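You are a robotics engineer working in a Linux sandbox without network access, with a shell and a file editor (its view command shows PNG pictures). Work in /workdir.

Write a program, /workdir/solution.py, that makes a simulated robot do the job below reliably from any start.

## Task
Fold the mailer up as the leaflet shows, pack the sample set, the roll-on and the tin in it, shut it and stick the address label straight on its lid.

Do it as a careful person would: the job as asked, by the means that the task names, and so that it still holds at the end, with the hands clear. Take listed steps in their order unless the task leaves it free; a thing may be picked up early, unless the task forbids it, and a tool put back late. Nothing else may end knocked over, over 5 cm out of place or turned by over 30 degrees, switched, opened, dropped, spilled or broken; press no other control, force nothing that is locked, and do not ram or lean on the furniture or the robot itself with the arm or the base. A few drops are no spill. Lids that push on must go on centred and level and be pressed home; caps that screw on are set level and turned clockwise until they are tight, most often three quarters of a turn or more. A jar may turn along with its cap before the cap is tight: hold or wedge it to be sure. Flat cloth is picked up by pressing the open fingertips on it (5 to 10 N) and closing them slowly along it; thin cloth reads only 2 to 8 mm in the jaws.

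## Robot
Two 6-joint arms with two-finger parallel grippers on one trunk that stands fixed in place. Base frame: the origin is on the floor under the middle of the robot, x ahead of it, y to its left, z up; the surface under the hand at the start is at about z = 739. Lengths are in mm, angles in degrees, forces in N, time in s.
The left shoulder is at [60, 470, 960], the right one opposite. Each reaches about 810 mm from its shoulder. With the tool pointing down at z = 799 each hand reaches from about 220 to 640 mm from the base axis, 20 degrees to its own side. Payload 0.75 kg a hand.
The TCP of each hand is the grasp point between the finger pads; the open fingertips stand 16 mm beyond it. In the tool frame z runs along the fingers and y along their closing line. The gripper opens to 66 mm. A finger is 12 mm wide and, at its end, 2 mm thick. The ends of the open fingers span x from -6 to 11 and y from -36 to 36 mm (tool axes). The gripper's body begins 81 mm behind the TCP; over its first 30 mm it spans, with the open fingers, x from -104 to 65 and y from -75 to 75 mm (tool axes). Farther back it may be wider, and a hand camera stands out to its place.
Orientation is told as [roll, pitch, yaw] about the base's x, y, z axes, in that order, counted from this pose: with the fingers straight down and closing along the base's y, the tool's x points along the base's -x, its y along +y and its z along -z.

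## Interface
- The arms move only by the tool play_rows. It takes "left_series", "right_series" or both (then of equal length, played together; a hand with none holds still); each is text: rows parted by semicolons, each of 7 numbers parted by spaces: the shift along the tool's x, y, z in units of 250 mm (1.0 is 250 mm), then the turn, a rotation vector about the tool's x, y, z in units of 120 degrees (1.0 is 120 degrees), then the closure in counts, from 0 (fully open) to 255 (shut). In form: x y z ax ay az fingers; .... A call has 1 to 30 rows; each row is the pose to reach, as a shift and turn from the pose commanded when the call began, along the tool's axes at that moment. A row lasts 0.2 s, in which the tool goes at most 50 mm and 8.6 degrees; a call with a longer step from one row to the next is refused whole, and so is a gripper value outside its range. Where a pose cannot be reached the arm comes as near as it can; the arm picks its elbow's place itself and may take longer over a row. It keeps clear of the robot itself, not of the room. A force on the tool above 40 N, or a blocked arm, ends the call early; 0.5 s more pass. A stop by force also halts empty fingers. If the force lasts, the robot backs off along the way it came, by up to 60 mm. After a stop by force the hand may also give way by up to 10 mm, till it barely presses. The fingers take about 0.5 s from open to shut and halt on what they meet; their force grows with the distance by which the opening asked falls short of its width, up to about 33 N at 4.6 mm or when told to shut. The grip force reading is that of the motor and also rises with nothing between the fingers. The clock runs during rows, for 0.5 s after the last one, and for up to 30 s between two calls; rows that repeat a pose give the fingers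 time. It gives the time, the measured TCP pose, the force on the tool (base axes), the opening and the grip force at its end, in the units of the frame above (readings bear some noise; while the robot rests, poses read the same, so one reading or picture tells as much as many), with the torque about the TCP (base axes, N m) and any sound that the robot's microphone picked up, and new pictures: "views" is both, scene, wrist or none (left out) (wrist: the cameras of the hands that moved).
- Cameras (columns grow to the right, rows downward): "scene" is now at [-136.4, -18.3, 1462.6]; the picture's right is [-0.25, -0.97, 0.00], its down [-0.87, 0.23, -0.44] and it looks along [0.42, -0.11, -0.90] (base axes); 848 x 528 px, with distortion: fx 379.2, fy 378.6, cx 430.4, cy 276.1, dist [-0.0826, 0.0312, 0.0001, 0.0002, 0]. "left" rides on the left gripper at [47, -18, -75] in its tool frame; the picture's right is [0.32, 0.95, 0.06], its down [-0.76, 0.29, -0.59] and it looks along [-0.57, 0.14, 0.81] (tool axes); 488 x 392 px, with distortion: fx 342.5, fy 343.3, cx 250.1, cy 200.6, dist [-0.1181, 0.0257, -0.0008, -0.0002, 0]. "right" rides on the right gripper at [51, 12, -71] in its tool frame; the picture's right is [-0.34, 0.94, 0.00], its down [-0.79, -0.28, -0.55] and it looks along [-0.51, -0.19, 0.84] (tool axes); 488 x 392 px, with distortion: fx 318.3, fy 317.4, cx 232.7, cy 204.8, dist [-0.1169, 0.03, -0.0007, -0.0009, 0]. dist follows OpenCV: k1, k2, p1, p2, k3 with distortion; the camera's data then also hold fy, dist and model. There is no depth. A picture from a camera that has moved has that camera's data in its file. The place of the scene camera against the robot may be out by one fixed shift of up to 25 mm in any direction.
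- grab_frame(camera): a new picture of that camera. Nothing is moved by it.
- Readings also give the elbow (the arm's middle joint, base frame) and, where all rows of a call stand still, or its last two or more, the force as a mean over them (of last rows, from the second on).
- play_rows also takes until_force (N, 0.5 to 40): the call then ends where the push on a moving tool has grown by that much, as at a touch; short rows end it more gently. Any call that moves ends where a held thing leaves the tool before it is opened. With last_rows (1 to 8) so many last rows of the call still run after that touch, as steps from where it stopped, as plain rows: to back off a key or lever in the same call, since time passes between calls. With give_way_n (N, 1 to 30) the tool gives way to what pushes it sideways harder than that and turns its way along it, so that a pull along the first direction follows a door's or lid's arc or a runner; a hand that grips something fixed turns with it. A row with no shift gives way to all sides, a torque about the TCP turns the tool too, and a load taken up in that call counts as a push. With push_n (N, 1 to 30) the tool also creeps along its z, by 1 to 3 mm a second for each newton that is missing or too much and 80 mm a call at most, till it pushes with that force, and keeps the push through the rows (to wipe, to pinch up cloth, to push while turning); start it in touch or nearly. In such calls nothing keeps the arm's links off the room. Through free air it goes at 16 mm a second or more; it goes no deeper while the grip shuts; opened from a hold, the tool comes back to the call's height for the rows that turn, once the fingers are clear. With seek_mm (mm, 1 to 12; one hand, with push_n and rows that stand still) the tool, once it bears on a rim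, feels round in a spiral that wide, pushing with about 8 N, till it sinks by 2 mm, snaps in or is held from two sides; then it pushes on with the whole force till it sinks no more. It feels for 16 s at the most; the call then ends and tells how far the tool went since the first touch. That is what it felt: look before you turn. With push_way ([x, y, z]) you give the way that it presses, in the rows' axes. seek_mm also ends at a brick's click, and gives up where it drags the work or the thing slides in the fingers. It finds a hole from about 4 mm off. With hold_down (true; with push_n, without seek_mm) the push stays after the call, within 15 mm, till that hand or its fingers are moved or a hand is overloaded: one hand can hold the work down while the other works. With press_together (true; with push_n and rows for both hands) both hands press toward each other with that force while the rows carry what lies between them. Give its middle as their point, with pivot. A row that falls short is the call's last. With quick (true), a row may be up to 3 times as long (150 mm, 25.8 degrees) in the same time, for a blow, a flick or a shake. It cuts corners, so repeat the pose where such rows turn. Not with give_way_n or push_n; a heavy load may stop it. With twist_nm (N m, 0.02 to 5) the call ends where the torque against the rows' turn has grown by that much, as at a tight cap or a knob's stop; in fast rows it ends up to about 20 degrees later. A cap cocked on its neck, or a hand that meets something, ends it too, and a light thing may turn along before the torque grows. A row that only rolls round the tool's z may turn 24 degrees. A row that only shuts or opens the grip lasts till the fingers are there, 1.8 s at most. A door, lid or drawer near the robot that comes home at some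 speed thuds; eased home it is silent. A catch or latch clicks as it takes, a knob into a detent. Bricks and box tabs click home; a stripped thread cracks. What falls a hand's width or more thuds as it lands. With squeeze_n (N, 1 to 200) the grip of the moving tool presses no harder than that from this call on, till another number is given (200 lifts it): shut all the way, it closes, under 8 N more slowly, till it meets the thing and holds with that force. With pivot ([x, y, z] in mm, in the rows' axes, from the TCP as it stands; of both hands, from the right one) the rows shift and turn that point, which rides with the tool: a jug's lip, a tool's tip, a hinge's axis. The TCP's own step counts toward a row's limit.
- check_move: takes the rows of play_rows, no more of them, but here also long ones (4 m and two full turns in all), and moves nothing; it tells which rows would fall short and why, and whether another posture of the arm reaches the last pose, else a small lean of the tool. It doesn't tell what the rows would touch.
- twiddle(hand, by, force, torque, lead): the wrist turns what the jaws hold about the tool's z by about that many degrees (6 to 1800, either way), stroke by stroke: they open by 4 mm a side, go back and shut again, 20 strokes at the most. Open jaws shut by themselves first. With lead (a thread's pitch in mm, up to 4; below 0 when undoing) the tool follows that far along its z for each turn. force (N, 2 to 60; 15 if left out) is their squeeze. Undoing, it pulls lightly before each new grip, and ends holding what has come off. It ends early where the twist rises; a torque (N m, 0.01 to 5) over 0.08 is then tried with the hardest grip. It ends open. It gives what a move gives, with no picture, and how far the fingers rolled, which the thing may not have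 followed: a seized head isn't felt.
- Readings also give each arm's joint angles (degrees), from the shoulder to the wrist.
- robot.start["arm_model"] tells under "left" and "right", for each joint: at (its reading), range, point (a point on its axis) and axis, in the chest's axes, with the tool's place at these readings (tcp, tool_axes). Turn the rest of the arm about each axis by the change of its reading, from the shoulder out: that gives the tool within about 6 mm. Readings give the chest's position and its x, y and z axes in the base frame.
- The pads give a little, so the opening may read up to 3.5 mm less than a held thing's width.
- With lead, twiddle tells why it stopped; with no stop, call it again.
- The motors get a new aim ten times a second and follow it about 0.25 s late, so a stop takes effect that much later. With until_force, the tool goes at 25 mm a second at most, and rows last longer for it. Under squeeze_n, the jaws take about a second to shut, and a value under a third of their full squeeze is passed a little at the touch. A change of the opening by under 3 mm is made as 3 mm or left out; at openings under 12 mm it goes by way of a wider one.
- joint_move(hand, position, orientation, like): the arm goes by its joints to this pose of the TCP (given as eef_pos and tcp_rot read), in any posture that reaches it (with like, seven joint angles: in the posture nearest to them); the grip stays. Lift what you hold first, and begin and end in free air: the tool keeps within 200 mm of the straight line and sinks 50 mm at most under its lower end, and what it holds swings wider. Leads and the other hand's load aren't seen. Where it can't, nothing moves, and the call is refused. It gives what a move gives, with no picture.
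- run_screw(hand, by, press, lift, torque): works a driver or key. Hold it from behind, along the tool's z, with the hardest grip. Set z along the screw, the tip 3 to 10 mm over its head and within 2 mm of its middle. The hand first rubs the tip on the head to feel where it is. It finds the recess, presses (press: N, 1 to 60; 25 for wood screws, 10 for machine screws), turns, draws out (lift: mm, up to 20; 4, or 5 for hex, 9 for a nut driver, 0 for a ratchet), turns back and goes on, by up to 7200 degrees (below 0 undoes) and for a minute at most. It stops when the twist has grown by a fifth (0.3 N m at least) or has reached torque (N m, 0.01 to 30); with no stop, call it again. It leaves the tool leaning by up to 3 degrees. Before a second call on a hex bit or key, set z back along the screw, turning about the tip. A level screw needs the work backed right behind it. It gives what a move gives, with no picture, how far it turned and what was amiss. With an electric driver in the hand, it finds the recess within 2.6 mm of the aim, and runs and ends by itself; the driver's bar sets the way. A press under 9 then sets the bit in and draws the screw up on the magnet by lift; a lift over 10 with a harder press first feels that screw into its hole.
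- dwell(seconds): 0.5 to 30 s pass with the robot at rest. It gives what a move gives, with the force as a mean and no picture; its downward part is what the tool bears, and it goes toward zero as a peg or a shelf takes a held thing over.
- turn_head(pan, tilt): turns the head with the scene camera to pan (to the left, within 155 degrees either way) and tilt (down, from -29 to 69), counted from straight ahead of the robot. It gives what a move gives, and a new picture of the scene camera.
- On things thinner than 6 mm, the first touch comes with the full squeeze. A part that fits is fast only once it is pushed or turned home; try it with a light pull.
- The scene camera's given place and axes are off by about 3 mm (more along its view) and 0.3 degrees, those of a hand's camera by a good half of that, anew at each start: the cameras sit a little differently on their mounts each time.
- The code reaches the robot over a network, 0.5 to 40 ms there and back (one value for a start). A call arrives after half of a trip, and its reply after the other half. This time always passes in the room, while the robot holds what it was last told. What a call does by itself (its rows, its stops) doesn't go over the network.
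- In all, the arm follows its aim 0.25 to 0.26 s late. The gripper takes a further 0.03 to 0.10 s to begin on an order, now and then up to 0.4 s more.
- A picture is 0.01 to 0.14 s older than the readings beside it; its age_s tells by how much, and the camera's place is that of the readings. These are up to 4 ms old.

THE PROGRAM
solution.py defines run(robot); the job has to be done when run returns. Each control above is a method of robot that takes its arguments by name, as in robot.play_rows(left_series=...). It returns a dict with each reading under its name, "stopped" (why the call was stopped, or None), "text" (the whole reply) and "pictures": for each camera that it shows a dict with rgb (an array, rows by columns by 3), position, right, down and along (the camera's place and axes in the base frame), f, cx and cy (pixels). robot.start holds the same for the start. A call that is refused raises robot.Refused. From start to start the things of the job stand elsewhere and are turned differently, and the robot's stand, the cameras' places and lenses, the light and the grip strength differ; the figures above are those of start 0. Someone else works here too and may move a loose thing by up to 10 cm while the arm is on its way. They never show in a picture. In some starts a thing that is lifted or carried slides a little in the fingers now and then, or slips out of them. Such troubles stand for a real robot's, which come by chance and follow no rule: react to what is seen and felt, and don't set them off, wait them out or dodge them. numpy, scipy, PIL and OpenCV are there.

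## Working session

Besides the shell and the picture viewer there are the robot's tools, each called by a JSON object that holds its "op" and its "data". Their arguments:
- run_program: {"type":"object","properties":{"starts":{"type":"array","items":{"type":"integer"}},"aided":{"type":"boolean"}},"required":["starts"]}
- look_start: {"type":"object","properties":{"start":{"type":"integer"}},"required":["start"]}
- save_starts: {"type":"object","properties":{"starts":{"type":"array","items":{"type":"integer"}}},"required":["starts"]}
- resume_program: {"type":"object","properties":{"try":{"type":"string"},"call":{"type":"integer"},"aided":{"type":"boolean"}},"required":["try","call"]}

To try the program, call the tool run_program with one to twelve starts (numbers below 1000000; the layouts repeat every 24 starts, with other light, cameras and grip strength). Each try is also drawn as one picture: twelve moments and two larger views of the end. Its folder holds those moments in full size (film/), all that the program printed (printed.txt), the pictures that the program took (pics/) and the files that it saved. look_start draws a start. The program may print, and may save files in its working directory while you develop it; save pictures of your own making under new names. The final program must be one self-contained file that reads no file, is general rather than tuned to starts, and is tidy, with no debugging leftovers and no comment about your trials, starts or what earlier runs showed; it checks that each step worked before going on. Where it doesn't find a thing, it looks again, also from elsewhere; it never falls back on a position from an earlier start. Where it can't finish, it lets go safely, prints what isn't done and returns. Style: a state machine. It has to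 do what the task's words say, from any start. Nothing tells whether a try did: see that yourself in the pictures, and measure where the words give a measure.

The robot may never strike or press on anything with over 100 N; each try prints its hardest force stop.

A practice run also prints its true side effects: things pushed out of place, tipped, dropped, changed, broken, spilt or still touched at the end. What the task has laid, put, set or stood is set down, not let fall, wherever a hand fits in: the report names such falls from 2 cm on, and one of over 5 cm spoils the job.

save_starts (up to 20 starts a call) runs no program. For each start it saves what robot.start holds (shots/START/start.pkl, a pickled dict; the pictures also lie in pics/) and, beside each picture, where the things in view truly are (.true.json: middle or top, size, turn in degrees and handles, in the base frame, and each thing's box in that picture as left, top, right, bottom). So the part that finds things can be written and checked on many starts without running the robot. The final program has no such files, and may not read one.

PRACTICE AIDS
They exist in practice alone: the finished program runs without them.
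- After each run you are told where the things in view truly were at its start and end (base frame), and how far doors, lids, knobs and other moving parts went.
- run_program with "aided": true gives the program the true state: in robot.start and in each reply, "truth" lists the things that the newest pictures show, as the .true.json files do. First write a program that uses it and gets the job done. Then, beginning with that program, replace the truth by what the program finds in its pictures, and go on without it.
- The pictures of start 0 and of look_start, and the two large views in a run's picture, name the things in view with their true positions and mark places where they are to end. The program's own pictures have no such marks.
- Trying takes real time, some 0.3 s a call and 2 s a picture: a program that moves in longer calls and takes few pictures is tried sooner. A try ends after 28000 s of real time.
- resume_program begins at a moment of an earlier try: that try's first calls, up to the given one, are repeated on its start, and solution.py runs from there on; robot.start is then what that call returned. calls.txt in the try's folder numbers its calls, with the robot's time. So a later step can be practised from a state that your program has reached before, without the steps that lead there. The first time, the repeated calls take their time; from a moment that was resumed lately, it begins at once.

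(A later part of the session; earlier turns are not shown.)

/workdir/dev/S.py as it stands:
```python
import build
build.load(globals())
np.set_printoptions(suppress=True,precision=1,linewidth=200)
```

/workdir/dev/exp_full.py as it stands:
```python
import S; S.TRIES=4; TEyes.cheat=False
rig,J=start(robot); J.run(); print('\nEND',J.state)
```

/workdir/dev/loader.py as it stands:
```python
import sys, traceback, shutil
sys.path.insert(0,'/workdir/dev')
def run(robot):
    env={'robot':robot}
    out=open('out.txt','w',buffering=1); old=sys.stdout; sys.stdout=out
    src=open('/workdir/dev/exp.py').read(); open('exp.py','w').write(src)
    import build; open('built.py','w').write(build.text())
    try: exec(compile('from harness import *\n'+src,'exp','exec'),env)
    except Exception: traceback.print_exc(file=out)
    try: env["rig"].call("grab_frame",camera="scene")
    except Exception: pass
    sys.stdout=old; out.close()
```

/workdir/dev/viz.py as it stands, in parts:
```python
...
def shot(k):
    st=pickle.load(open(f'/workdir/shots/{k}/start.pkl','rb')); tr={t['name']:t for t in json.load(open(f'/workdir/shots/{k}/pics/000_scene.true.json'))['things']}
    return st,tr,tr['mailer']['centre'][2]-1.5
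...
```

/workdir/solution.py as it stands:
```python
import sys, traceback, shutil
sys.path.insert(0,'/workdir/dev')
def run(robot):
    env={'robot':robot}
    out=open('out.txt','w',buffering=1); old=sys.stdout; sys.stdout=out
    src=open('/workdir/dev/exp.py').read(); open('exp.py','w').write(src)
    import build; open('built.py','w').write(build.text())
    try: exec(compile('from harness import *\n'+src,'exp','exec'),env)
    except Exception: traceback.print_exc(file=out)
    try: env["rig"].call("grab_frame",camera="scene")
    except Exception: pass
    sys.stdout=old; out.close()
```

```bash
cd /workdir; cp dev/loader.py solution.py
cd dev; python3 -c "
import viz,numpy as np
print([ (k,np.round(viz.shot(k)[1]['mailer']['centre'][:2]),round(viz.shot(k)[1]['mailer']['yaw'])) for k in (5,125,29)])"
```

```text
[(5, array([307.,  11.]), -60), (125, array([307.,  11.]), -60), (29, array([307.,  11.]), -60)]
```

{"op": "run_program", "data": {"starts": [125,132,133,134,135,136,137,138], "aided": true}}

```text
start 125: the program ran to its end; ended at 1096 s after 677 calls; force stops 0; side effects: none; picture: runs/091_start125/film.png
truly, at the start (base frame, mm): mailer middle [307.0, 11.0, 747.0], turned -60.0 degrees; sample set middle [546.0, 281.0, 753.0], turned 144.0 degrees; mailer inside top [311.0, 13.0, 748.0], turned -60.0 degrees; roll-on middle [366.0, 305.0, 753.0], turned 157.0 degrees; tin middle [291.0, 273.0, 754.0], turned -107.0 degrees; address label middle [414.0, -347.0, 820.0], turned -95.0 degrees; mailer right outer wall middle [374.0, -105.0, 747.0], turned to -0.0 degrees (shut 90.0, open 0.0); mailer right front ear middle [287.0, -141.0, 747.0], turned to -0.0 degrees (shut 90.0, open 0.0); mailer right wall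 top middle [394.0, -139.0, 747.0], turned to 0.0 degrees (shut 90.0, open 0.0); mailer right inner wall middle [413.0, -172.0, 747.0], turned to 0.0 degrees (shut 90.0, open 0.0); mailer right back ear middle [449.0, -48.0, 747.0], turned to 0.0 degrees (shut 90.0, open 0.0); mailer front wall middle [226.0, -36.0, 747.0], turned to 0.0 degrees (shut 90.0, open 0.0); mailer left back ear middle [328.0, 162.0, 747.0], turned to 0.0 degrees (shut 90.0, open 0.0); mailer back wall middle [389.0, 58.0, 747.0], turned to -0.0 degrees (shut 90.0, open 0.0); mailer left outer wall middle [241.0, 127.0, 747.0], turned to -0.0 degrees (shut 90.0, open 0.0); mailer left wall top middle [221.0, 161.0, 747.0], turned to 0.0 degrees (shut 90.0, open 0.0)
truly, at the end (base frame, mm): address label middle [380.0, -38.0, 817.0], turned -90.0 degrees; label feeder middle [457.0, -351.0, 783.0], turned -95.0 degrees; mailer left wall top middle [379.0, 74.0, 817.0], turned to 93.2 degrees (shut 90.0, open 0.0); mailer right wall top middle [376.0, -116.0, 817.0], turned to 92.9 degrees (shut 90.0, open 0.0); mailer left outer wall middle [379.0, 78.0, 782.0], turned to 89.6 degrees (shut 90.0, open 0.0); mailer right outer wall middle [376.0, -119.0, 782.0], turned to 89.6 degrees (shut 90.0, open 0.0); mailer left lid wing middle [380.0, 66.0, 789.0], turned to 91.6 degrees (shut 90.0, open 0.0); mailer left inner wall middle [379.0, 71.0, 782.0], turned to 86.3 degrees (shut 90.0, open 0.0); mailer right inner wall middle [376.0, -112.0, 782.0], turned to 86.5 degrees (shut 90.0, open 0.0); mailer lid middle [378.0, -21.0, 815.0], turned to 91.3 degrees (shut 90.0, open 0.0); mailer front wall middle [318.0, -20.0, 782.0], turned to 89.3 degrees (shut 90.0, open 0.0); mailer tuck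 flap middle [321.0, -20.0, 781.0], turned to 88.3 degrees (shut 90.0, open 0.0); mailer back wall middle [436.0, -22.0, 782.0], turned to 91.0 degrees (shut 90.0, open 0.0); face cloth middle [353.0, -653.0, 771.0], its own corners [[322.0, -596.0, 750.0], [388.0, -690.0, 752.0], [424.0, -752.0, 750.0], [389.0, -605.0, 781.0]], 23% lying open
truly, parts that move: mailer right outer wall turns from 90 (shut) to 0 (open) degrees: -0 at the start, -0.1 to 90.3 on the way, 89.6 at the end; mailer right front ear turns from 90 (shut) to 0 (open) degrees: -0 at the start, -24.8 to 145.7 on the way, 89.5 at the end; mailer right wall top turns from 90 (shut) to 0 (open) degrees: 0 at the start, 0 to 96.9 on the way, 92.9 at the end; mailer right inner wall turns from 90 (shut) to 0 (open) degrees: 0 at the start, 0 to 110.6 on the way, 86.5 at the end; mailer right back ear turns from 90 (shut) to 0 (open) degrees: 0 at the start, 0 to 145.3 on the way, 89.5 at the end; mailer front wall turns from 90 (shut) to 0 (open) degrees: 0 at the start, 0 to 147 on the way, 89.3 at the end; mailer left back ear turns from 90 (shut) to 0 (open) degrees: 0 at the start, 0 to 145.2 on the way, 89.5 at the end; mailer back wall turns from 90 (shut) to 0 (open) degrees: -0 at the start, -0 to 91.9 on the way, 91 at the end

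start 132: the program ran to its end; ended at 1255 s after 799 calls; force stops 1, the hardest at 46 N; side effects: none; picture: runs/091_start132/film.png
truly, at the start (base frame, mm): mailer middle [285.0, -124.0, 736.0], turned -88.0 degrees; sample set middle [509.0, 111.0, 743.0], turned -111.0 degrees; mailer inside top [289.0, -124.0, 738.0], turned -88.0 degrees; roll-on middle [384.0, 110.0, 743.0], turned 78.0 degrees; tin middle [269.0, 208.0, 743.0], turned 140.0 degrees; address label middle [358.0, -451.0, 810.0], turned -87.0 degrees; mailer left inner wall middle [277.0, 86.0, 736.0], turned to 0.0 degrees (shut 90.0, open 0.0); mailer left wall top middle [278.0, 48.0, 736.0], turned to 0.0 degrees (shut 90.0, open 0.0); mailer left outer wall middle [280.0, 9.0, 736.0], turned to -0.0 degrees (shut 90.0, open 0.0); mailer right back ear middle [383.0, -242.0, 736.0], turned to 0.0 degrees (shut 90.0, open 0.0); mailer right outer wall middle [291.0, -258.0, 736.0], turned to -0.0 degrees (shut 90.0, open 0.0); mailer left back ear middle [374.0, 0.0, 736.0], turned to 0.0 degrees (shut 90.0, open 0.0); mailer right wall top middle [292.0, -297.0, 736.0], turned to 0.0 degrees (shut 90.0, open 0.0); mailer right inner wall middle [294.0, -335.0, 736.0], turned to 0.0 degrees (shut 90.0, open 0.0); mailer back wall middle [380.0, -121.0, 736.0], turned to -0.0 degrees (shut 90.0, open 0.0); mailer right lid wing middle [477.0, -231.0, 736.0], turned to 0.0 degrees (shut 90.0, open 0.0)
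truly, at the end (base frame, mm): mailer middle [370.0, -24.0, 736.0], turned -97.0 degrees; sample set middle [366.0, -70.0, 746.0], turned -7.0 degrees; mailer inside top [374.0, -25.0, 738.0], turned -97.0 degrees; roll-on middle [371.0, -18.0, 746.0], turned 173.0 degrees; tin middle [378.0, 33.0, 746.0], turned -167.0 degrees; address label middle [353.0, -449.0, 810.0], turned -91.0 degrees; mailer right lid wing middle [359.0, -109.0, 833.0], turned to 93.3 degrees (shut 90.0, open 0.0); mailer right wall top middle [357.0, -119.0, 807.0], turned to 92.9 degrees (shut 90.0, open 0.0); mailer right outer wall middle [357.0, -122.0, 772.0], turned to 89.6 degrees (shut 90.0, open 0.0); mailer right inner wall middle [358.0, -115.0, 772.0], turned to 86.5 degrees (shut 90.0, open 0.0); mailer tuck flap middle [323.0, -18.0, 881.0], turned to 72.3 degrees (shut 90.0, open 0.0); mailer lid middle [390.0, -27.0, 850.0], turned to 40.5 degrees (shut 90.0, open 0.0); mailer left lid wing middle [381.0, 61.0, 833.0], turned to 92.2 degrees (shut 90.0, open 0.0); mailer left wall top middle [382.0, 70.0, 807.0], turned to 93.0 degrees (shut 90.0, open 0.0); mailer front wall middle [311.0, -17.0, 772.0], turned to 89.4 degrees (shut 90.0, open 0.0); mailer back wall middle [428.0, -32.0, 772.0], turned to 90.8 degrees (shut 90.0, open 0.0)
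truly, parts that move: mailer left inner wall turns from 90 (shut) to 0 (open) degrees: 0 at the start, 0 to 110.5 on the way, 86.4 at the end; mailer left wall top turns from 90 (shut) to 0 (open) degrees: 0 at the start, 0 to 94.1 on the way, 93 at the end; mailer left outer wall turns from 90 (shut) to 0 (open) degrees: -0 at the start, -0 to 90.4 on the way, 89.6 at the end; mailer right back ear turns from 90 (shut) to 0 (open) degrees: 0 at the start, 0 to 146.6 on the way, 89.5 at the end; mailer right outer wall turns from 90 (shut) to 0 (open) degrees: -0 at the start, -0.1 to 90.3 on the way, 89.6 at the end; mailer left back ear turns from 90 (shut) to 0 (open) degrees: 0 at the start, 0 to 145.8 on the way, 89.5 at the end; mailer right wall top turns from 90 (shut) to 0 (open) degrees: 0 at the start, 0 to 94.2 on the way, 92.9 at the end; mailer right inner wall turns from 90 (shut) to 0 (open) degrees: 0 at the start, 0 to 110 on the way, 86.5 at the end

start 133: the program ran to its end; ended at 1075 s after 640 calls; force stops 0; side effects: wj mailer right dust is still touched; picture: runs/091_start133/film.png
truly, at the start (base frame, mm): mailer middle [259.0, -83.0, 736.0], turned -89.0 degrees; sample set middle [572.0, 112.0, 743.0], turned -14.0 degrees; mailer inside top [263.0, -83.0, 738.0], turned -89.0 degrees; roll-on middle [371.0, 161.0, 743.0], turned -177.0 degrees; tin middle [258.0, 234.0, 743.0], turned -39.0 degrees; address label middle [491.0, -382.0, 810.0], turned -135.0 degrees; mailer right back ear middle [354.0, -203.0, 736.0], turned to 0.0 degrees (shut 90.0, open 0.0); mailer right lid wing middle [448.0, -193.0, 736.0], turned to 0.0 degrees (shut 90.0, open 0.0); mailer back wall middle [354.0, -82.0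, 736.0], turned to -0.0 degrees (shut 90.0, open 0.0); mailer left back ear middle [350.0, 40.0, 736.0], turned to 0.0 degrees (shut 90.0, open 0.0); mailer lid middle [446.0, -80.0, 736.0], turned to -0.0 degrees (shut 90.0, open 0.0); mailer left lid wing middle [444.0, 34.0, 736.0], turned to 0.0 degrees (shut 90.0, open 0.0); mailer left inner wall middle [255.0, 128.0, 736.0], turned to 0.0 degrees (shut 90.0, open 0.0); mailer left wall top middle [256.0, 90.0, 736.0], turned to 0.0 degrees (shut 90.0, open 0.0); mailer right outer wall middle [261.0, -217.0, 736.0], turned to -0.0 degrees (shut 90.0, open 0.0); mailer left outer wall middle [257.0, 51.0, 736.0], turned to -0.0 degrees (shut 90.0, open 0.0)
truly, at the end (base frame, mm): mailer middle [326.0, 11.0, 736.0], turned -108.0 degrees; sample set middle [328.0, 0.0, 746.0], turned -18.0 degrees; mailer inside top [330.0, 10.0, 738.0], turned -108.0 degrees; roll-on middle [312.0, -52.0, 746.0], turned 164.0 degrees; tin middle [343.0, 62.0, 746.0], turned 43.0 degrees; address label middle [491.0, -382.0, 810.0], turned -135.0 degrees; mailer right lid wing middle [325.0, -66.0, 859.0], turned to 119.4 degrees (shut 90.0, open 0.0); mailer tuck flap middle [331.0, 10.0, 931.0], turned to 57.2 degrees (shut 90.0, open 0.0); mailer lid middle [370.0, -3.0, 864.0], turned to 10.9 degrees (shut 90.0, open 0.0); mailer right wall top middle [296.0, -79.0, 807.0], turned to 93.5 degrees (shut 90.0, open 0.0); mailer right inner wall middle [297.0, -75.0, 772.0], turned to 85.9 degrees (shut 90.0, open 0.0); mailer right back ear middle [326.0, -89.0, 770.0], turned to 89.5 degrees (shut 90.0, open 0.0); mailer right outer wall middle [295.0, -82.0, 772.0], turned to 89.6 degrees (shut 90.0, open 0.0); mailer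 right front ear middle [265.0, -69.0, 771.0], turned to 89.5 degrees (shut 90.0, open 0.0); mailer back wall middle [381.0, -7.0, 772.0], turned to 90.7 degrees (shut 90.0, open 0.0); mailer left lid wing middle [373.0, 87.0, 859.0], turned to 91.3 degrees (shut 90.0, open 0.0)
truly, parts that move: mailer right back ear turns from 90 (shut) to 0 (open) degrees: 0 at the start, 0 to 145.6 on the way, 89.5 at the end; mailer right lid wing turns from 90 (shut) to 0 (open) degrees: 0 at the start, 0 to 155.7 on the way, 119.4 at the end; mailer back wall turns from 90 (shut) to 0 (open) degrees: -0 at the start, -0 to 91.3 on the way, 90.7 at the end; mailer left back ear turns from 90 (shut) to 0 (open) degrees: 0 at the start, 0 to 145.1 on the way, 89.5 at the end; mailer lid turns from 90 (shut) to 0 (open) degrees: -0 at the start, -2.1 to 28.2 on the way, 10.9 at the end; mailer left lid wing turns from 90 (shut) to 0 (open) degrees: 0 at the start, -1 to 154.3 on the way, 91.3 at the end; mailer left inner wall turns from 90 (shut) to 0 (open) degrees: 0 at the start, 0 to 109.8 on the way, 86.5 at the end; mailer left wall top turns from 90 (shut) to 0 (open) degrees: 0 at the start, 0 to 94.1 on the way, 92.9 at the end

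start 134: the program ran to its end; ended at 1150 s after 708 calls; force stops 0; side effects: none; picture: runs/091_start134/film.png
truly, at the start (base frame, mm): mailer middle [276.0, 40.0, 731.0], turned -86.0 degrees; sample set middle [455.0, 285.0, 738.0], turned 111.0 degrees; mailer inside top [280.0, 40.0, 733.0], turned -86.0 degrees; roll-on middle [623.0, 226.0, 738.0], turned -102.0 degrees; tin middle [367.0, 318.0, 738.0], turned -65.0 degrees; address label middle [523.0, -302.0, 805.0], turned -86.0 degrees; mailer right back ear middle [378.0, -74.0, 731.0], turned to 0.0 degrees (shut 90.0, open 0.0); mailer right outer wall middle [286.0, -94.0, 731.0], turned to -0.0 degrees (shut 90.0, open 0.0); mailer right wall top middle [289.0, -132.0, 731.0], turned to 0.0 degrees (shut 90.0, open 0.0); mailer right inner wall middle [292.0, -170.0, 731.0], turned to 0.0 degrees (shut 90.0, open 0.0); mailer left lid wing middle [455.0, 167.0, 731.0], turned to 0.0 degrees (shut 90.0, open 0.0); mailer right lid wing middle [471.0, -60.0, 731.0], turned to 0.0 degrees (shut 90.0, open 0.0); mailer back wall middle [371.0, 47.0, 731.0], turned to -0.0 degrees (shut 90.0, open 0.0); mailer left back ear middle [360.0, 168.0, 731.0], turned to 0.0 degrees (shut 90.0, open 0.0); mailer lid middle [463.0, 54.0, 731.0], turned to -0.0 degrees (shut 90.0, open 0.0); mailer left inner wall middle [261.0, 251.0, 731.0], turned to 0.0 degrees (shut 90.0, open 0.0)
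truly, at the end (base frame, mm): mailer middle [361.0, -11.0, 731.0], turned -94.0 degrees; sample set middle [368.0, 31.0, 741.0], turned -5.0 degrees; mailer inside top [365.0, -11.0, 733.0], turned -94.0 degrees; roll-on middle [361.0, -11.0, 741.0], turned -4.0 degrees; tin middle [359.0, -60.0, 741.0], turned -68.0 degrees; address label middle [523.0, -302.0, 805.0], turned -86.0 degrees; mailer right lid wing middle [355.0, -96.0, 828.0], turned to 93.5 degrees (shut 90.0, open 0.0); mailer right wall top middle [354.0, -106.0, 802.0], turned to 92.9 degrees (shut 90.0, open 0.0); mailer right outer wall middle [354.0, -109.0, 767.0], turned to 89.6 degrees (shut 90.0, open 0.0); mailer right inner wall middle [354.0, -102.0, 767.0], turned to 86.5 degrees (shut 90.0, open 0.0); mailer tuck flap middle [316.0, -7.0, 875.0], turned to 75.6 degrees (shut 90.0, open 0.0); mailer lid middle [382.0, -12.0, 846.0], turned to 40.3 degrees (shut 90.0, open 0.0); mailer left lid wing middle [368.0, 75.0, 829.0], turned to 92.5 degrees (shut 90.0, open 0.0); mailer left wall top middle [369.0, 84.0, 802.0], turned to 93.1 degrees (shut 90.0, open 0.0); mailer front wall middle [302.0, -6.0, 767.0], turned to 89.4 degrees (shut 90.0, open 0.0); mailer left outer wall middle [369.0, 87.0, 767.0], turned to 89.6 degrees (shut 90.0, open 0.0)
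truly, parts that move: mailer right back ear turns from 90 (shut) to 0 (open) degrees: 0 at the start, 0 to 149 on the way, 89.5 at the end; mailer right outer wall turns from 90 (shut) to 0 (open) degrees: -0 at the start, -0.1 to 90.4 on the way, 89.6 at the end; mailer right wall top turns from 90 (shut) to 0 (open) degrees: 0 at the start, 0 to 94.5 on the way, 92.9 at the end; mailer right inner wall turns from 90 (shut) to 0 (open) degrees: 0 at the start, 0 to 109.7 on the way, 86.5 at the end; mailer left lid wing turns from 90 (shut) to 0 (open) degrees: 0 at the start, 0 to 155.7 on the way, 92.5 at the end; mailer right lid wing turns from 90 (shut) to 0 (open) degrees: 0 at the start, -1.3 to 157.6 on the way, 93.5 at the end; mailer back wall turns from 90 (shut) to 0 (open) degrees: -0 at the start, -0 to 91.1 on the way, 90.8 at the end; mailer left back ear turns from 90 (shut) to 0 (open) degrees: 0 at the start, 0 to 148 on the way, 89.6 at the end

start 135: the program ran to its end; ended at 1092 s after 659 calls; force stops 0; side effects: wj mailer right dust is still touched; picture: runs/091_start135/film.png
truly, at the start (base frame, mm): mailer middle [322.0, -56.0, 737.0], turned -117.0 degrees; sample set middle [465.0, 225.0, 744.0], turned -149.0 degrees; mailer inside top [326.0, -58.0, 739.0], turned -117.0 degrees; roll-on middle [560.0, 79.0, 744.0], turned -27.0 degrees; tin middle [247.0, 152.0, 744.0], turned -179.0 degrees; address label middle [426.0, -448.0, 811.0], turned -66.0 degrees; mailer left front ear middle [295.0, 94.0, 737.0], turned to -0.0 degrees (shut 90.0, open 0.0); mailer left outer wall middle [384.0, 63.0, 737.0], turned to -0.0 degrees (shut 90.0, open 0.0); mailer left wall top middle [402.0, 97.0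, 737.0], turned to 0.0 degrees (shut 90.0, open 0.0); mailer left inner wall middle [419.0, 131.0, 737.0], turned to 0.0 degrees (shut 90.0, open 0.0); mailer left back ear middle [461.0, 9.0, 737.0], turned to 0.0 degrees (shut 90.0, open 0.0); mailer front wall middle [239.0, -13.0, 737.0], turned to 0.0 degrees (shut 90.0, open 0.0); mailer right outer wall middle [261.0, -175.0, 737.0], turned to -0.0 degrees (shut 90.0, open 0.0); mailer right back ear middle [349.0, -207.0, 737.0], turned to 0.0 degrees (shut 90.0, open 0.0); mailer right wall top middle [243.0, -210.0, 737.0], turned to 0.0 degrees (shut 90.0, open 0.0); mailer back wall middle [406.0, -100.0, 737.0], turned to -0.0 degrees (shut 90.0, open 0.0)
truly, at the end (base frame, mm): mailer middle [326.0, 18.0, 737.0], turned -107.0 degrees; sample set middle [318.0, -38.0, 747.0], turned -15.0 degrees; mailer inside top [330.0, 17.0, 739.0], turned -107.0 degrees; roll-on middle [329.0, 16.0, 747.0], turned -17.0 degrees; tin middle [345.0, 70.0, 747.0], turned -45.0 degrees; address label middle [426.0, -448.0, 811.0], turned -66.0 degrees; mailer right lid wing middle [327.0, -62.0, 861.0], turned to 114.6 degrees (shut 90.0, open 0.0); mailer tuck flap middle [334.0, 15.0, 934.0], turned to 56.8 degrees (shut 90.0, open 0.0); mailer lid middle [372.0, 3.0, 865.0], turned to 9.6 degrees (shut 90.0, open 0.0); mailer right wall top middle [298.0, -73.0, 808.0], turned to 93.6 degrees (shut 90.0, open 0.0); mailer right back ear middle [328.0, -82.0, 771.0], turned to 89.5 degrees (shut 90.0, open 0.0); mailer right inner wall middle [299.0, -69.0, 773.0], turned to 85.8 degrees (shut 90.0, open 0.0); mailer right outer wall middle [297.0, -76.0, 773.0], turned to 89.6 degrees (shut 90.0, open 0.0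); mailer right front ear middle [266.0, -63.0, 772.0], turned to 89.5 degrees (shut 90.0, open 0.0); mailer back wall middle [382.0, 0.0, 773.0], turned to 90.6 degrees (shut 90.0, open 0.0); mailer left lid wing middle [373.0, 93.0, 860.0], turned to 92.2 degrees (shut 90.0, open 0.0)
truly, parts that move: mailer left front ear turns from 90 (shut) to 0 (open) degrees: -0 at the start, -26.9 to 143.4 on the way, 89.5 at the end; mailer left outer wall turns from 90 (shut) to 0 (open) degrees: -0 at the start, -0 to 90.3 on the way, 89.6 at the end; mailer left wall top turns from 90 (shut) to 0 (open) degrees: 0 at the start, 0 to 94.5 on the way, 93.2 at the end; mailer left inner wall turns from 90 (shut) to 0 (open) degrees: 0 at the start, 0 to 110.3 on the way, 86.2 at the end; mailer left back ear turns from 90 (shut) to 0 (open) degrees: 0 at the start, 0 to 144.9 on the way, 89.5 at the end; mailer front wall turns from 90 (shut) to 0 (open) degrees: 0 at the start, 0 to 147.7 on the way, 89.9 at the end; mailer right outer wall turns from 90 (shut) to 0 (open) degrees: -0 at the start, -0.1 to 90.3 on the way, 89.6 at the end; mailer right back ear turns from 90 (shut) to 0 (open) degrees: 0 at the start, 0 to 148.1 on the way, 89.5 at the end

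start 136: the program ran to its end; ended at 1106 s after 674 calls; force stops 0; side effects: none; picture: runs/091_start136/film.png
truly, at the start (base frame, mm): mailer middle [317.0, -72.0, 734.0], turned -73.0 degrees; sample set middle [406.0, 212.0, 741.0], turned -106.0 degrees; mailer inside top [321.0, -71.0, 736.0], turned -73.0 degrees; roll-on middle [578.0, 146.0, 741.0], turned 128.0 degrees; tin middle [317.0, 199.0, 741.0], turned 128.0 degrees; address label middle [409.0, -429.0, 808.0], turned -112.0 degrees; mailer right back ear middle [441.0, -161.0, 734.0], turned to 0.0 degrees (shut 90.0, open 0.0); mailer right outer wall middle [356.0, -200.0, 734.0], turned to -0.0 degrees (shut 90.0, open 0.0); mailer right wall top middle [367.0, -237.0, 734.0], turned to 0.0 degrees (shut 90.0, open 0.0); mailer right inner wall middle [378.0, -274.0, 734.0], turned to 0.0 degrees (shut 90.0, open 0.0); mailer left back ear middle [371.0, 71.0, 734.0], turned to 0.0 degrees (shut 90.0, open 0.0); mailer left lid wing middle [463.0, 91.0, 734.0], turned to 0.0 degrees (shut 90.0, open 0.0); mailer left inner wall middle [255.0, 130.0, 734.0], turned to 0.0 degrees (shut 90.0, open 0.0); mailer right lid wing middle [529.0, -126.0, 734.0], turned to 0.0 degrees (shut 90.0, open 0.0); mailer left wall top middle [266.0, 93.0, 734.0], turned to 0.0 degrees (shut 90.0, open 0.0); mailer right front ear middle [263.0, -215.0, 734.0], turned to -0.0 degrees (shut 90.0, open 0.0)
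truly, at the end (base frame, mm): address label middle [375.0, -34.0, 805.0], turned -89.0 degrees; mailer right wall top middle [374.0, -116.0, 805.0], turned to 93.4 degrees (shut 90.0, open 0.0); mailer left wall top middle [369.0, 74.0, 805.0], turned to 93.4 degrees (shut 90.0, open 0.0); label feeder middle [449.0, -445.0, 770.0], turned -112.0 degrees; mailer right outer wall middle [374.0, -119.0, 770.0], turned to 89.6 degrees (shut 90.0, open 0.0); mailer left outer wall middle [369.0, 78.0, 770.0], turned to 89.6 degrees (shut 90.0, open 0.0); mailer right inner wall middle [374.0, -112.0, 770.0], turned to 86.1 degrees (shut 90.0, open 0.0); mailer left lid wing middle [370.0, 65.0, 776.0], turned to 93.2 degrees (shut 90.0, open 0.0); mailer left inner wall middle [369.0, 71.0, 770.0], turned to 86.0 degrees (shut 90.0, open 0.0); mailer lid middle [372.0, -21.0, 803.0], turned to 91.2 degrees (shut 90.0, open 0.0); mailer front wall middle [312.0, -22.0, 769.0], turned to 89.3 degrees (shut 90.0, open 0.0); mailer tuck flap middle [315.0, -22.0, 768.0], turned to 88.4 degrees (shut 90.0, open 0.0); mailer back wall middle [430.0, -19.0, 770.0], turned to 91.1 degrees (shut 90.0, open 0.0)
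truly, parts that move: mailer right back ear turns from 90 (shut) to 0 (open) degrees: 0 at the start, 0 to 149.2 on the way, 89.5 at the end; mailer right outer wall turns from 90 (shut) to 0 (open) degrees: -0 at the start, -0.1 to 90.3 on the way, 89.6 at the end; mailer right wall top turns from 90 (shut) to 0 (open) degrees: 0 at the start, 0 to 98.3 on the way, 93.4 at the end; mailer right inner wall turns from 90 (shut) to 0 (open) degrees: 0 at the start, 0 to 110.2 on the way, 86.1 at the end; mailer left back ear turns from 90 (shut) to 0 (open) degrees: 0 at the start, 0 to 146.5 on the way, 89.5 at the end; mailer left lid wing turns from 90 (shut) to 0 (open) degrees: 0 at the start, -0.7 to 158.9 on the way, 93.2 at the end; mailer left inner wall turns from 90 (shut) to 0 (open) degrees: 0 at the start, 0 to 109.9 on the way, 86 at the end; mailer right lid wing turns from 90 (shut) to 0 (open) degrees: 0 at the start, -0.3 to 154.8 on the way, 91.3 at the end

start 137: the program ran to its end; ended at 1056 s after 637 calls; force stops 0; side effects: wj mailer right dust is still touched; picture: runs/091_start137/film.png
truly, at the start (base frame, mm): mailer middle [252.0, -78.0, 739.0], turned -86.0 degrees; sample set middle [627.0, 187.0, 745.0], turned -166.0 degrees; mailer inside top [256.0, -78.0, 740.0], turned -86.0 degrees; roll-on middle [432.0, 226.0, 746.0], turned -8.0 degrees; tin middle [294.0, 200.0, 745.0], turned 13.0 degrees; address label middle [459.0, -435.0, 813.0], turned -71.0 degrees; mailer right back ear middle [353.0, -192.0, 739.0], turned to 0.0 degrees (shut 90.0, open 0.0); mailer right lid wing middle [447.0, -178.0, 739.0], turned to 0.0 degrees (shut 90.0, open 0.0); mailer left back ear middle [336.0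, 50.0, 739.0], turned to 0.0 degrees (shut 90.0, open 0.0); mailer back wall middle [346.0, -71.0, 739.0], turned to -0.0 degrees (shut 90.0, open 0.0); mailer left lid wing middle [431.0, 49.0, 739.0], turned to 0.0 degrees (shut 90.0, open 0.0); mailer left inner wall middle [237.0, 132.0, 739.0], turned to 0.0 degrees (shut 90.0, open 0.0); mailer lid middle [439.0, -65.0, 739.0], turned to -0.0 degrees (shut 90.0, open 0.0); mailer right outer wall middle [261.0, -212.0, 739.0], turned to -0.0 degrees (shut 90.0, open 0.0); mailer left wall top middle [239.0, 94.0, 739.0], turned to 0.0 degrees (shut 90.0, open 0.0); mailer right wall top middle [264.0, -251.0, 739.0], turned to 0.0 degrees (shut 90.0, open 0.0)
truly, at the end (base frame, mm): mailer middle [325.0, 9.0, 739.0], turned -107.0 degrees; sample set middle [316.0, -43.0, 748.0], turned 175.0 degrees; mailer inside top [329.0, 8.0, 740.0], turned -107.0 degrees; roll-on middle [328.0, 9.0, 749.0], turned -15.0 degrees; tin middle [340.0, 52.0, 748.0], turned 138.0 degrees; address label middle [459.0, -435.0, 813.0], turned -71.0 degrees; mailer right lid wing middle [328.0, -69.0, 862.0], turned to 117.8 degrees (shut 90.0, open 0.0); mailer tuck flap middle [333.0, 7.0, 934.0], turned to 57.9 degrees (shut 90.0, open 0.0); mailer lid middle [371.0, -5.0, 866.0], turned to 9.9 degrees (shut 90.0, open 0.0); mailer right wall top middle [298.0, -82.0, 810.0], turned to 93.2 degrees (shut 90.0, open 0.0); mailer right back ear middle [329.0, -91.0, 773.0], turned to 89.5 degrees (shut 90.0, open 0.0); mailer right inner wall middle [299.0, -78.0, 775.0], turned to 86.2 degrees (shut 90.0, open 0.0); mailer right outer wall middle [297.0, -85.0, 775.0], turned to 89.6 degrees (shut 90.0, open 0.0); mailer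 right front ear middle [267.0, -73.0, 773.0], turned to 89.5 degrees (shut 90.0, open 0.0); mailer back wall middle [381.0, -8.0, 775.0], turned to 90.5 degrees (shut 90.0, open 0.0); mailer left lid wing middle [371.0, 85.0, 862.0], turned to 92.1 degrees (shut 90.0, open 0.0)
truly, parts that move: mailer right back ear turns from 90 (shut) to 0 (open) degrees: 0 at the start, 0 to 146.8 on the way, 89.5 at the end; mailer right lid wing turns from 90 (shut) to 0 (open) degrees: 0 at the start, 0 to 155 on the way, 117.8 at the end; mailer left back ear turns from 90 (shut) to 0 (open) degrees: 0 at the start, 0 to 147.1 on the way, 89.5 at the end; mailer back wall turns from 90 (shut) to 0 (open) degrees: -0 at the start, -0 to 91.1 on the way, 90.5 at the end; mailer left lid wing turns from 90 (shut) to 0 (open) degrees: 0 at the start, -1.1 to 155.3 on the way, 92.1 at the end; mailer left inner wall turns from 90 (shut) to 0 (open) degrees: 0 at the start, 0 to 110.2 on the way, 85.9 at the end; mailer lid turns from 90 (shut) to 0 (open) degrees: -0 at the start, -1.4 to 23.3 on the way, 9.9 at the end; mailer right outer wall turns from 90 (shut) to 0 (open) degrees: -0 at the start, -0.1 to 90.3 on the way, 89.6 at the end

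start 138: the program ran to its end; ended at 1208 s after 735 calls; force stops 0; side effects: none; picture: runs/091_start138/film.png
truly, at the start (base frame, mm): mailer middle [303.0, -140.0, 733.0], turned -97.0 degrees; sample set middle [260.0, 209.0, 739.0], turned 2.0 degrees; mailer inside top [307.0, -140.0, 734.0], turned -97.0 degrees; roll-on middle [506.0, 103.0, 739.0], turned -170.0 degrees; tin middle [576.0, 50.0, 740.0], turned -155.0 degrees; address label middle [442.0, -405.0, 806.0], turned -99.0 degrees; mailer right back ear middle [382.0, -271.0, 733.0], turned to 0.0 degrees (shut 90.0, open 0.0); mailer back wall middle [397.0, -150.0, 733.0], turned to -0.0 degrees (shut 90.0, open 0.0); mailer right outer wall middle [288.0, -273.0, 733.0], turned to -0.0 degrees (shut 90.0, open 0.0); mailer right wall top middle [283.0, -311.0, 733.0], turned to 0.0 degrees (shut 90.0, open 0.0); mailer right lid wing middle [476.0, -274.0, 733.0], turned to 0.0 degrees (shut 90.0, open 0.0); mailer lid middle [489.0, -161.0, 733.0], turned to -0.0 degrees (shut 90.0, open 0.0); mailer right inner wall middle [279.0, -349.0, 733.0], turned to 0.0 degrees (shut 90.0, open 0.0); mailer front wall middle [209.0, -129.0, 733.0], turned to 0.0 degrees (shut 90.0, open 0.0); mailer left inner wall middle [327.0, 70.0, 733.0], turned to 0.0 degrees (shut 90.0, open 0.0); mailer left wall top middle [323.0, 32.0, 733.0], turned to 0.0 degrees (shut 90.0, open 0.0)
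truly, at the end (base frame, mm): mailer middle [367.0, -11.0, 733.0], turned -95.0 degrees; sample set middle [375.0, 40.0, 742.0], turned 174.0 degrees; mailer inside top [371.0, -11.0, 734.0], turned -95.0 degrees; roll-on middle [368.0, -8.0, 742.0], turned 174.0 degrees; tin middle [366.0, -61.0, 743.0], turned -101.0 degrees; address label middle [442.0, -405.0, 806.0], turned -99.0 degrees; mailer right lid wing middle [359.0, -97.0, 829.0], turned to 90.4 degrees (shut 90.0, open 0.0); mailer right wall top middle [358.0, -106.0, 804.0], turned to 93.3 degrees (shut 90.0, open 0.0); mailer right outer wall middle [358.0, -109.0, 768.0], turned to 89.6 degrees (shut 90.0, open 0.0); mailer right inner wall middle [358.0, -102.0, 768.0], turned to 86.1 degrees (shut 90.0, open 0.0); mailer tuck flap middle [321.0, -6.0, 874.0], turned to 77.3 degrees (shut 90.0, open 0.0); mailer lid middle [387.0, -13.0, 847.0], turned to 40.6 degrees (shut 90.0, open 0.0); mailer left lid wing middle [375.0, 75.0, 829.0], turned to 91.8 degrees (shut 90.0, open 0.0); mailer left wall top middle [376.0, 84.0, 804.0], turned to 93.6 degrees (shut 90.0, open 0.0); mailer front wall middle [308.0, -5.0, 768.0], turned to 89.4 degrees (shut 90.0, open 0.0); mailer back wall middle [425.0, -16.0, 768.0], turned to 90.8 degrees (shut 90.0, open 0.0)
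truly, parts that move: mailer right back ear turns from 90 (shut) to 0 (open) degrees: 0 at the start, 0 to 146.1 on the way, 89.5 at the end; mailer back wall turns from 90 (shut) to 0 (open) degrees: -0 at the start, -0 to 91.1 on the way, 90.8 at the end; mailer right outer wall turns from 90 (shut) to 0 (open) degrees: -0 at the start, -0.1 to 90.4 on the way, 89.6 at the end; mailer right wall top turns from 90 (shut) to 0 (open) degrees: 0 at the start, 0 to 94.1 on the way, 93.3 at the end; mailer right lid wing turns from 90 (shut) to 0 (open) degrees: 0 at the start, 0 to 152.4 on the way, 90.4 at the end; mailer lid turns from 90 (shut) to 0 (open) degrees: -0 at the start, -1.5 to 67.5 on the way, 40.6 at the end; mailer right inner wall turns from 90 (shut) to 0 (open) degrees: 0 at the start, 0 to 110.4 on the way, 86.1 at the end; mailer front wall turns from 90 (shut) to 0 (open) degrees: 0 at the start, 0 to 145.9 on the way, 89.4 at the end
```

```bash
cd /workdir/dev; cat > shut <<'EOF'
#!/bin/bash
awk '/SHUT|forced/{p=1} /PEEL_LABEL/{p=0} p' /workdir/runs/$1/out.txt | sed -E 's/(samp|roll|tin)\([^)]*\) ?//g' | grep -v "release" | sed -n "${2:-1,24}p" | cut -c1-130
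EOF
chmod +x shut; for s in 125 134 136; do echo == $s; ./shut 091_start$s 6,22; done; echo == 133; ./shut 091_start133 | tail -5
```

```text
== 125
  621 1015s tuck_in:16  [R lag -1,1,2 F -6,-4,0 o45]
  622 1017s tuck_in:17 lid:12 tf:72 [R lag 2,0,7 F 6,4,1 o45]
  623 1018s tuck_in:17 lid:26 tf:88 [R lag 2,0,8 F 4,3,2 o48]
  624 1020s tuck_in:17 lid:42 tf:102 llw:93 [R lag -3,4,4 F -1,0,6 o48]
  625 1021s tuck_in:17 lid:49 tf:109 [R lag -6,4,3 F -2,1,5 o46]
  626 1022s tuck_in:17 lid:55 tf:115 llw:94 [R lag -5,5,3 F -1,0,7 o46]
  627 1023s tuck_in:17 lid:60 [R lag -5,5,5 F -2,1,6 o50]
  628 1024s tuck_in:17 lid:65 tf:109 llw:96 [R lag -4,4,2 F -1,0,3 o56]
  629 1026s tuck_in:17 lid:62 tf:106 llw:95 [R lag 4,-1,4 F 5,4,-2 o66]
  630 1026s tuck_in:17 fw:89 lid:66 tf:105 llw:96 [R lag 3,0,2 F 2,1,2 o66]
  634 1032s press_lid:5 (381 -20 y-1) lid:91 tf:88 [R lag -1,-1,-1 F 0,1,6 o66]
  635 1041s press_lid:6 
  636 1042s press_lid:8 (380 -21 y-1) [R lag -1,3,5 F 0,2,-2 o66]
# 639 press_lid:8 (380 -21 y-1) lid:91 tf:88 lwt:93 rwt:93 riw:86 ERR 0,0,1 lwt-7 rwt-7 riw+8
  640 1047s press_lid:8 llw:92 [R lag 1,-1,1 F 0,1,-3 o66]
== 134
  638 1049s tuck_in:510 (379 -4 y0) [R lag -1,2,1 F -5,-4,0 o48]
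  639 1050s tuck_in:511 lid:13 tf:73 [R lag 3,0,6 F 6,5,0 o48]
  640 1052s tuck_in:511 lid:25 tf:89 [R lag 2,1,7 F 2,3,2 o48]
  641 1053s tuck_in:511 lid:38 tf:101 [R lag -3,3,4 F 0,0,6 o49]
  642 1055s tuck_in:511 lid:42 tf:113 [R lag -3,4,3 F -1,1,4 o48]
  643 1056s tuck_in:511 (378 -4 y0) lid:46 tf:124 [R lag 0,2,3 F 1,0,3 o48]
  644 1058s tuck_in:511 lid:56 tf:121 [R lag -2,3,4 F -1,-1,6 o54]
  645 1059s tuck_in:511 lid:60 (left tool)
  646 1060s tuck_in:511  [L lag 0,0,0 F 2,-2,10 o42] [R lag 1,3,4 F -1,-1,2 o52]
  647 1061s tuck_in:511 (375 -6 y-2) lid:63 tf:124 (left tool)
  648 1062s tuck_in:511  [L lag 0,1,0 F 0,-2,8 o42] [R lag 2,0,4 F 0,0,1 o48]
  649 1063s tuck_in:511 (371 -9 y-3) lid:64 tf:134 (left tool)
  650 1064s tuck_in:511  [L lag -1,2,-2 F 3,-3,10 o42] [R lag 6,-1,5 F 0,-1,1 o40]
  651 1065s tuck_in:511 (369 -10 y-5) fw:88 lid:68 tf:104 [R lag 4,-1,2 F 2,-1,5 o66]
  655 1071s press_lid:517 (369 -2 y-5) fw:90 tf:106 [R lag 9,6,23 F -4,-7,27 o65]
  656 1079s press_lid:518 
  657 1081s press_lid:520 (361 -7 y-5) fw:89 lid:42 tf:83 llw:92 [R lag -1,1,2 F 0,0,-2 o66]
== 136
  614 1019s tuck_in:510  [R lag 0,1,-1 F -6,-4,-1 o49]
  615 1021s tuck_in:511 lid:14 tf:75 [R lag 3,1,6 F 6,4,1 o48]
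  616 1022s tuck_in:511 lid:25 tf:89 [R lag 0,2,7 F 3,2,3 o49]
  617 1023s tuck_in:511 lid:39 tf:101 [R lag -3,4,4 F -1,1,5 o50]
  618 1025s tuck_in:511 lid:44 tf:111 [R lag -4,4,4 F -1,1,6 o47]
  619 1026s tuck_in:511 lid:49 tf:118 [R lag -3,4,6 F -1,-1,6 o48]
  620 1027s tuck_in:511 lid:59 llw:94 [R lag -3,5,6 F -1,-1,6 o52]
  621 1028s tuck_in:511 lid:64 tf:113 llw:95 (left tool)
  622 1029s tuck_in:511 llw:96 [L lag 0,0,0 F 2,-1,10 o42] [R lag -3,3,3 F -1,-2,1 o54]
  623 1031s tuck_in:511 (377 -18 y2) lid:68 tf:106 llw:98 (left tool)
  624 1032s tuck_in:511 llw:97 [L lag 0,0,0 F 2,-3,9 o42] [R lag -3,3,5 F -1,-2,1 o50]
  625 1034s tuck_in:511 (377 -17 y2) lid:73 tf:103 llw:100 (left tool)
  626 1034s tuck_in:511 llw:98 [L lag 0,0,0 F 0,-1,10 o42] [R lag -2,2,4 F -1,-1,0 o42]
  627 1035s tuck_in:511 lid:76 tf:101 llw:101 [R lag 0,1,0 F 1,0,4 o66]
  631 1041s press_lid:517 fw:89 lid:91 tf:88 [R lag 1,1,1 F 0,0,10 o66]
  632 1050s press_lid:518 
  633 1051s press_lid:520 (375 -21 y2) [R lag 0,3,1 F -1,1,-4 o66]
== 133
    check(gap(plan()[0][0].pose, ways[0].pose)[0] < 50, "the mailer is no longer as it was")
    ~~~~~^^^^^^^^^^^^^^^^^^^^^^^^^^^^^^^^^^^^^^^^^^^^^^^^^^^^^^^^^^^^^^^^^^^^^^^^^^^^^^^^^^^
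  File "/workdir/dev/src/30_motion.py", line 13, in check
    raise Trouble(complaint)
S.Trouble: the mailer is no longer as it was
```

```bash
cd /workdir/dev; ./ov 091 | cut -c1-420; ./shut 091_start134 23,62 | grep -v " q " ; echo; for s in 132 138; do ./shut 091_start$s 9,19; done
```

```text
091_start125 676 END State.DONE
091_start132 121 LAY_OUT: the sample set is not between the fingers; 749 SHUT: the lid stands at 43 degrees; 761 RAISE_LID: stopped (right hand): the force on the tool passed its limit at 46 N (the readings are from after the stop); the comman; 780 RAISE_LID: the lid stands at 39 degrees; 785 RAISE_LID: right hand out of reach, approached as far as the arm can: row 4 (row 4: the arm would meet the robot's body; short
091_start133 
091_start134 661 SHUT: the lid stands at 46 degrees; 685 RAISE_LID: the lid stands at 39 degrees; 690 RAISE_LID: right hand out of reach, approached as far as the arm can: row 4 (row 4: the arm would meet the robot's body; short by ; 692 letting go: right hand out of reach, approached as far as the arm can: row 1 (row 1: the arm would meet the robot's body; short by; 694 RAISE_LID: right hand out of reach, approached
091_start135 458 PACK: the tin is not between the fingers; 474 PACK: stopped in row 4 (left hand): the held thing left the tool; the commanded pose is now the measured one
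091_start136 98 LAY_OUT: the fingers do not pass the sample set; 673 END State.DONE
091_start137 
091_start138 511 PACK: the fingers do not pass the roll-on; 522 PACK: the fingers do not pass the roll-on; 533 PACK: the fingers do not pass the roll-on; 700 SHUT: the lid stands at 39 degrees; 714 RAISE_LID: right hand out of reach, approached as far as the arm can: row 4 (row 4: the arm would meet the robot's body; short by ; 716 letting go: right hand out of reach, approached as far as the arm can: row 1 (row 1: t
# 660 press_lid:520 (361 -7 y-5) lid:42 tf:83 rwt:93 riw:86 ERR -1,-3,-3 rwt-7 riw+8
  661 1086s press_lid:520 (362 -9 y-4) [R lag -2,-1,-2 F 4,1,-1 o66]SHUT: the lid stands at 46 degrees
#! recover
## 661 1086s SHUT 
# 662 shut:254 (362 -9 y-4) lid:42 tf:83 lwt:93 liw:86 rwt:93 riw:86 ERR -1,-1,-1 lwt-7 liw+8 rwt-7 riw+8
## 662 1086s RAISE_LID 
  664 1090s hold_down:125 lid:41 tf:76 [L lag 0,1,0 F -4,4,1 o42]
# 667 hold_down:125 (362 -9 y-4) lwt:93 liw:86 rwt:93 riw:86 ERR -2,-1,-1 lwt-7 liw+8 rwt-7 riw+8
  668 1093s touch_down:135 (362 -11 y-5) lid:40 [L lag 0,1,-2 F 2,0,10 o42]
  669 1094s touch_down:136  [L lag 0,0,0 F 1,1,26 o42]
   REFUSED raise_lid:394 joint_move was refused: it found no way there; nothing moved
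  675 1104s raise_lid:394  {'right hand out of reach, approached as far as the arm can': "row 3 (row 3: the arm would meet the rob
# 678 raise_lid:394 (362 -11 y-4) lid:40 tf:76 lwt:93 liw:86 rwt:93 ERR 0,-1,-1 lwt-7 liw+8 rwt-7
  679 1111s raise_lid:395  [R lag 43,-71,59 F 0,0,-4 o0]
  680 1119s raise_lid:396 
  681 1121s raise_lid:398 [R lag 43,-73,57 F 3,1,-4 o32]
# 684 raise_lid:398 (362 -11 y-4) lid:40 lwt:93 liw:86 llw:92 rwt:93 rlw:94 ERR 0,-1,-1 lwt-7 liw+8 llw-68 rwt-7 rlw-62
  685 1126s raise_lid:398 [R lag 42,-72,59 F -2,1,-1 o32]RAISE_LID: the lid stands at 39 degrees
#! recover
## 688 1130s RAISE_LID 
  690 1133s raise_lid:394  {'right hand out of reach, approached as far as the arm can': "row 4 (row 4: the arm would meet the rob
#! recover

## 692 1135s RAISE_LID 
  694 1138s raise_lid:394  {'right hand out of reach, approached as far as the arm can': "row 4 (row 4: the arm would meet the rob
#! recover

## 696 1140s RAISE_LID 
  698 1142s raise_lid:394  {'right hand out of reach, approached as far as the arm can': "row 4 (row 4: the arm would meet the rob
#! recover
#! recover

  730 1156s tuck_in:511 lid:38 tf:100 [R lag -3,3,4 F -1,0,7 o50]
  731 1157s tuck_in:511 lid:43 tf:110 [R lag -5,4,3 F -1,-1,5 o48]
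  732 1158s tuck_in:511 lid:47 tf:119 [R lag -1,4,4 F -1,-1,7 o48]
  733 1160s tuck_in:511 lid:59 tf:115 [R lag -5,5,4 F -1,2,4 o52]
  734 1161s tuck_in:511 lid:61 tf:114 [R lag -2,5,5 F 0,2,5 o52]
  735 1162s tuck_in:511 (378 -23 y-4) lid:63 tf:118 (left tool)
  736 1163s tuck_in:511 [L lag -1,0,0 F 1,0,9 o41] [R lag 1,3,7 F 0,-2,3 o47]
  737 1164s tuck_in:511 (373 -26 y-7) lid:66 tf:127 (left tool)
  738 1165s tuck_in:511  [L lag -1,1,0 F 3,-2,10 o41] [R lag 3,0,5 F 0,-3,2 o40]
  739 1166s tuck_in:511 (372 -26 y-7) lid:68 tf:105 [R lag 4,1,2 F 2,0,8 o66]
  743 1172s press_lid:517 (374 -20 y-8) fw:90 rlw:93 [R lag 10,7,23 F -4,-11,31 o65]
  681 1135s tuck_in:511 lid:36 tf:103 [R lag -3,3,5 F -1,1,5 o50]
  682 1137s tuck_in:511 lid:41 tf:115 [R lag -3,3,2 F -2,-1,6 o48]
  683 1138s tuck_in:511 lid:43 tf:126 [R lag 2,2,3 F 1,0,4 o49]
  684 1139s tuck_in:511 lid:52 tf:125 [R lag 2,3,5 F -1,-1,6 o54]
  685 1140s tuck_in:511 (380 -6 y1) lid:57 [R lag 3,3,5 F 3,3,4 o53]
  686 1142s tuck_in:511 (377 -8 y-1) lid:58 tf:126 (left tool)
  687 1143s tuck_in:511  [L lag -1,4,-2 F -2,4,10 o42] [R lag 3,0,7 F 0,0,1 o48]
  688 1144s tuck_in:511 (373 -10 y-3) lid:62 tf:135 (left tool)
  689 1145s tuck_in:511  [L lag 0,4,-2 F -1,1,11 o42] [R lag 7,-1,7 F -1,0,2 o41]
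  690 1146s tuck_in:511 (372 -11 y-4) lid:67 tf:107 [R lag 6,-1,2 F 3,0,4 o66]
  694 1152s press_lid:517 (373 -4 y-4) [R lag 10,6,23 F -4,-8,28 o64]
```

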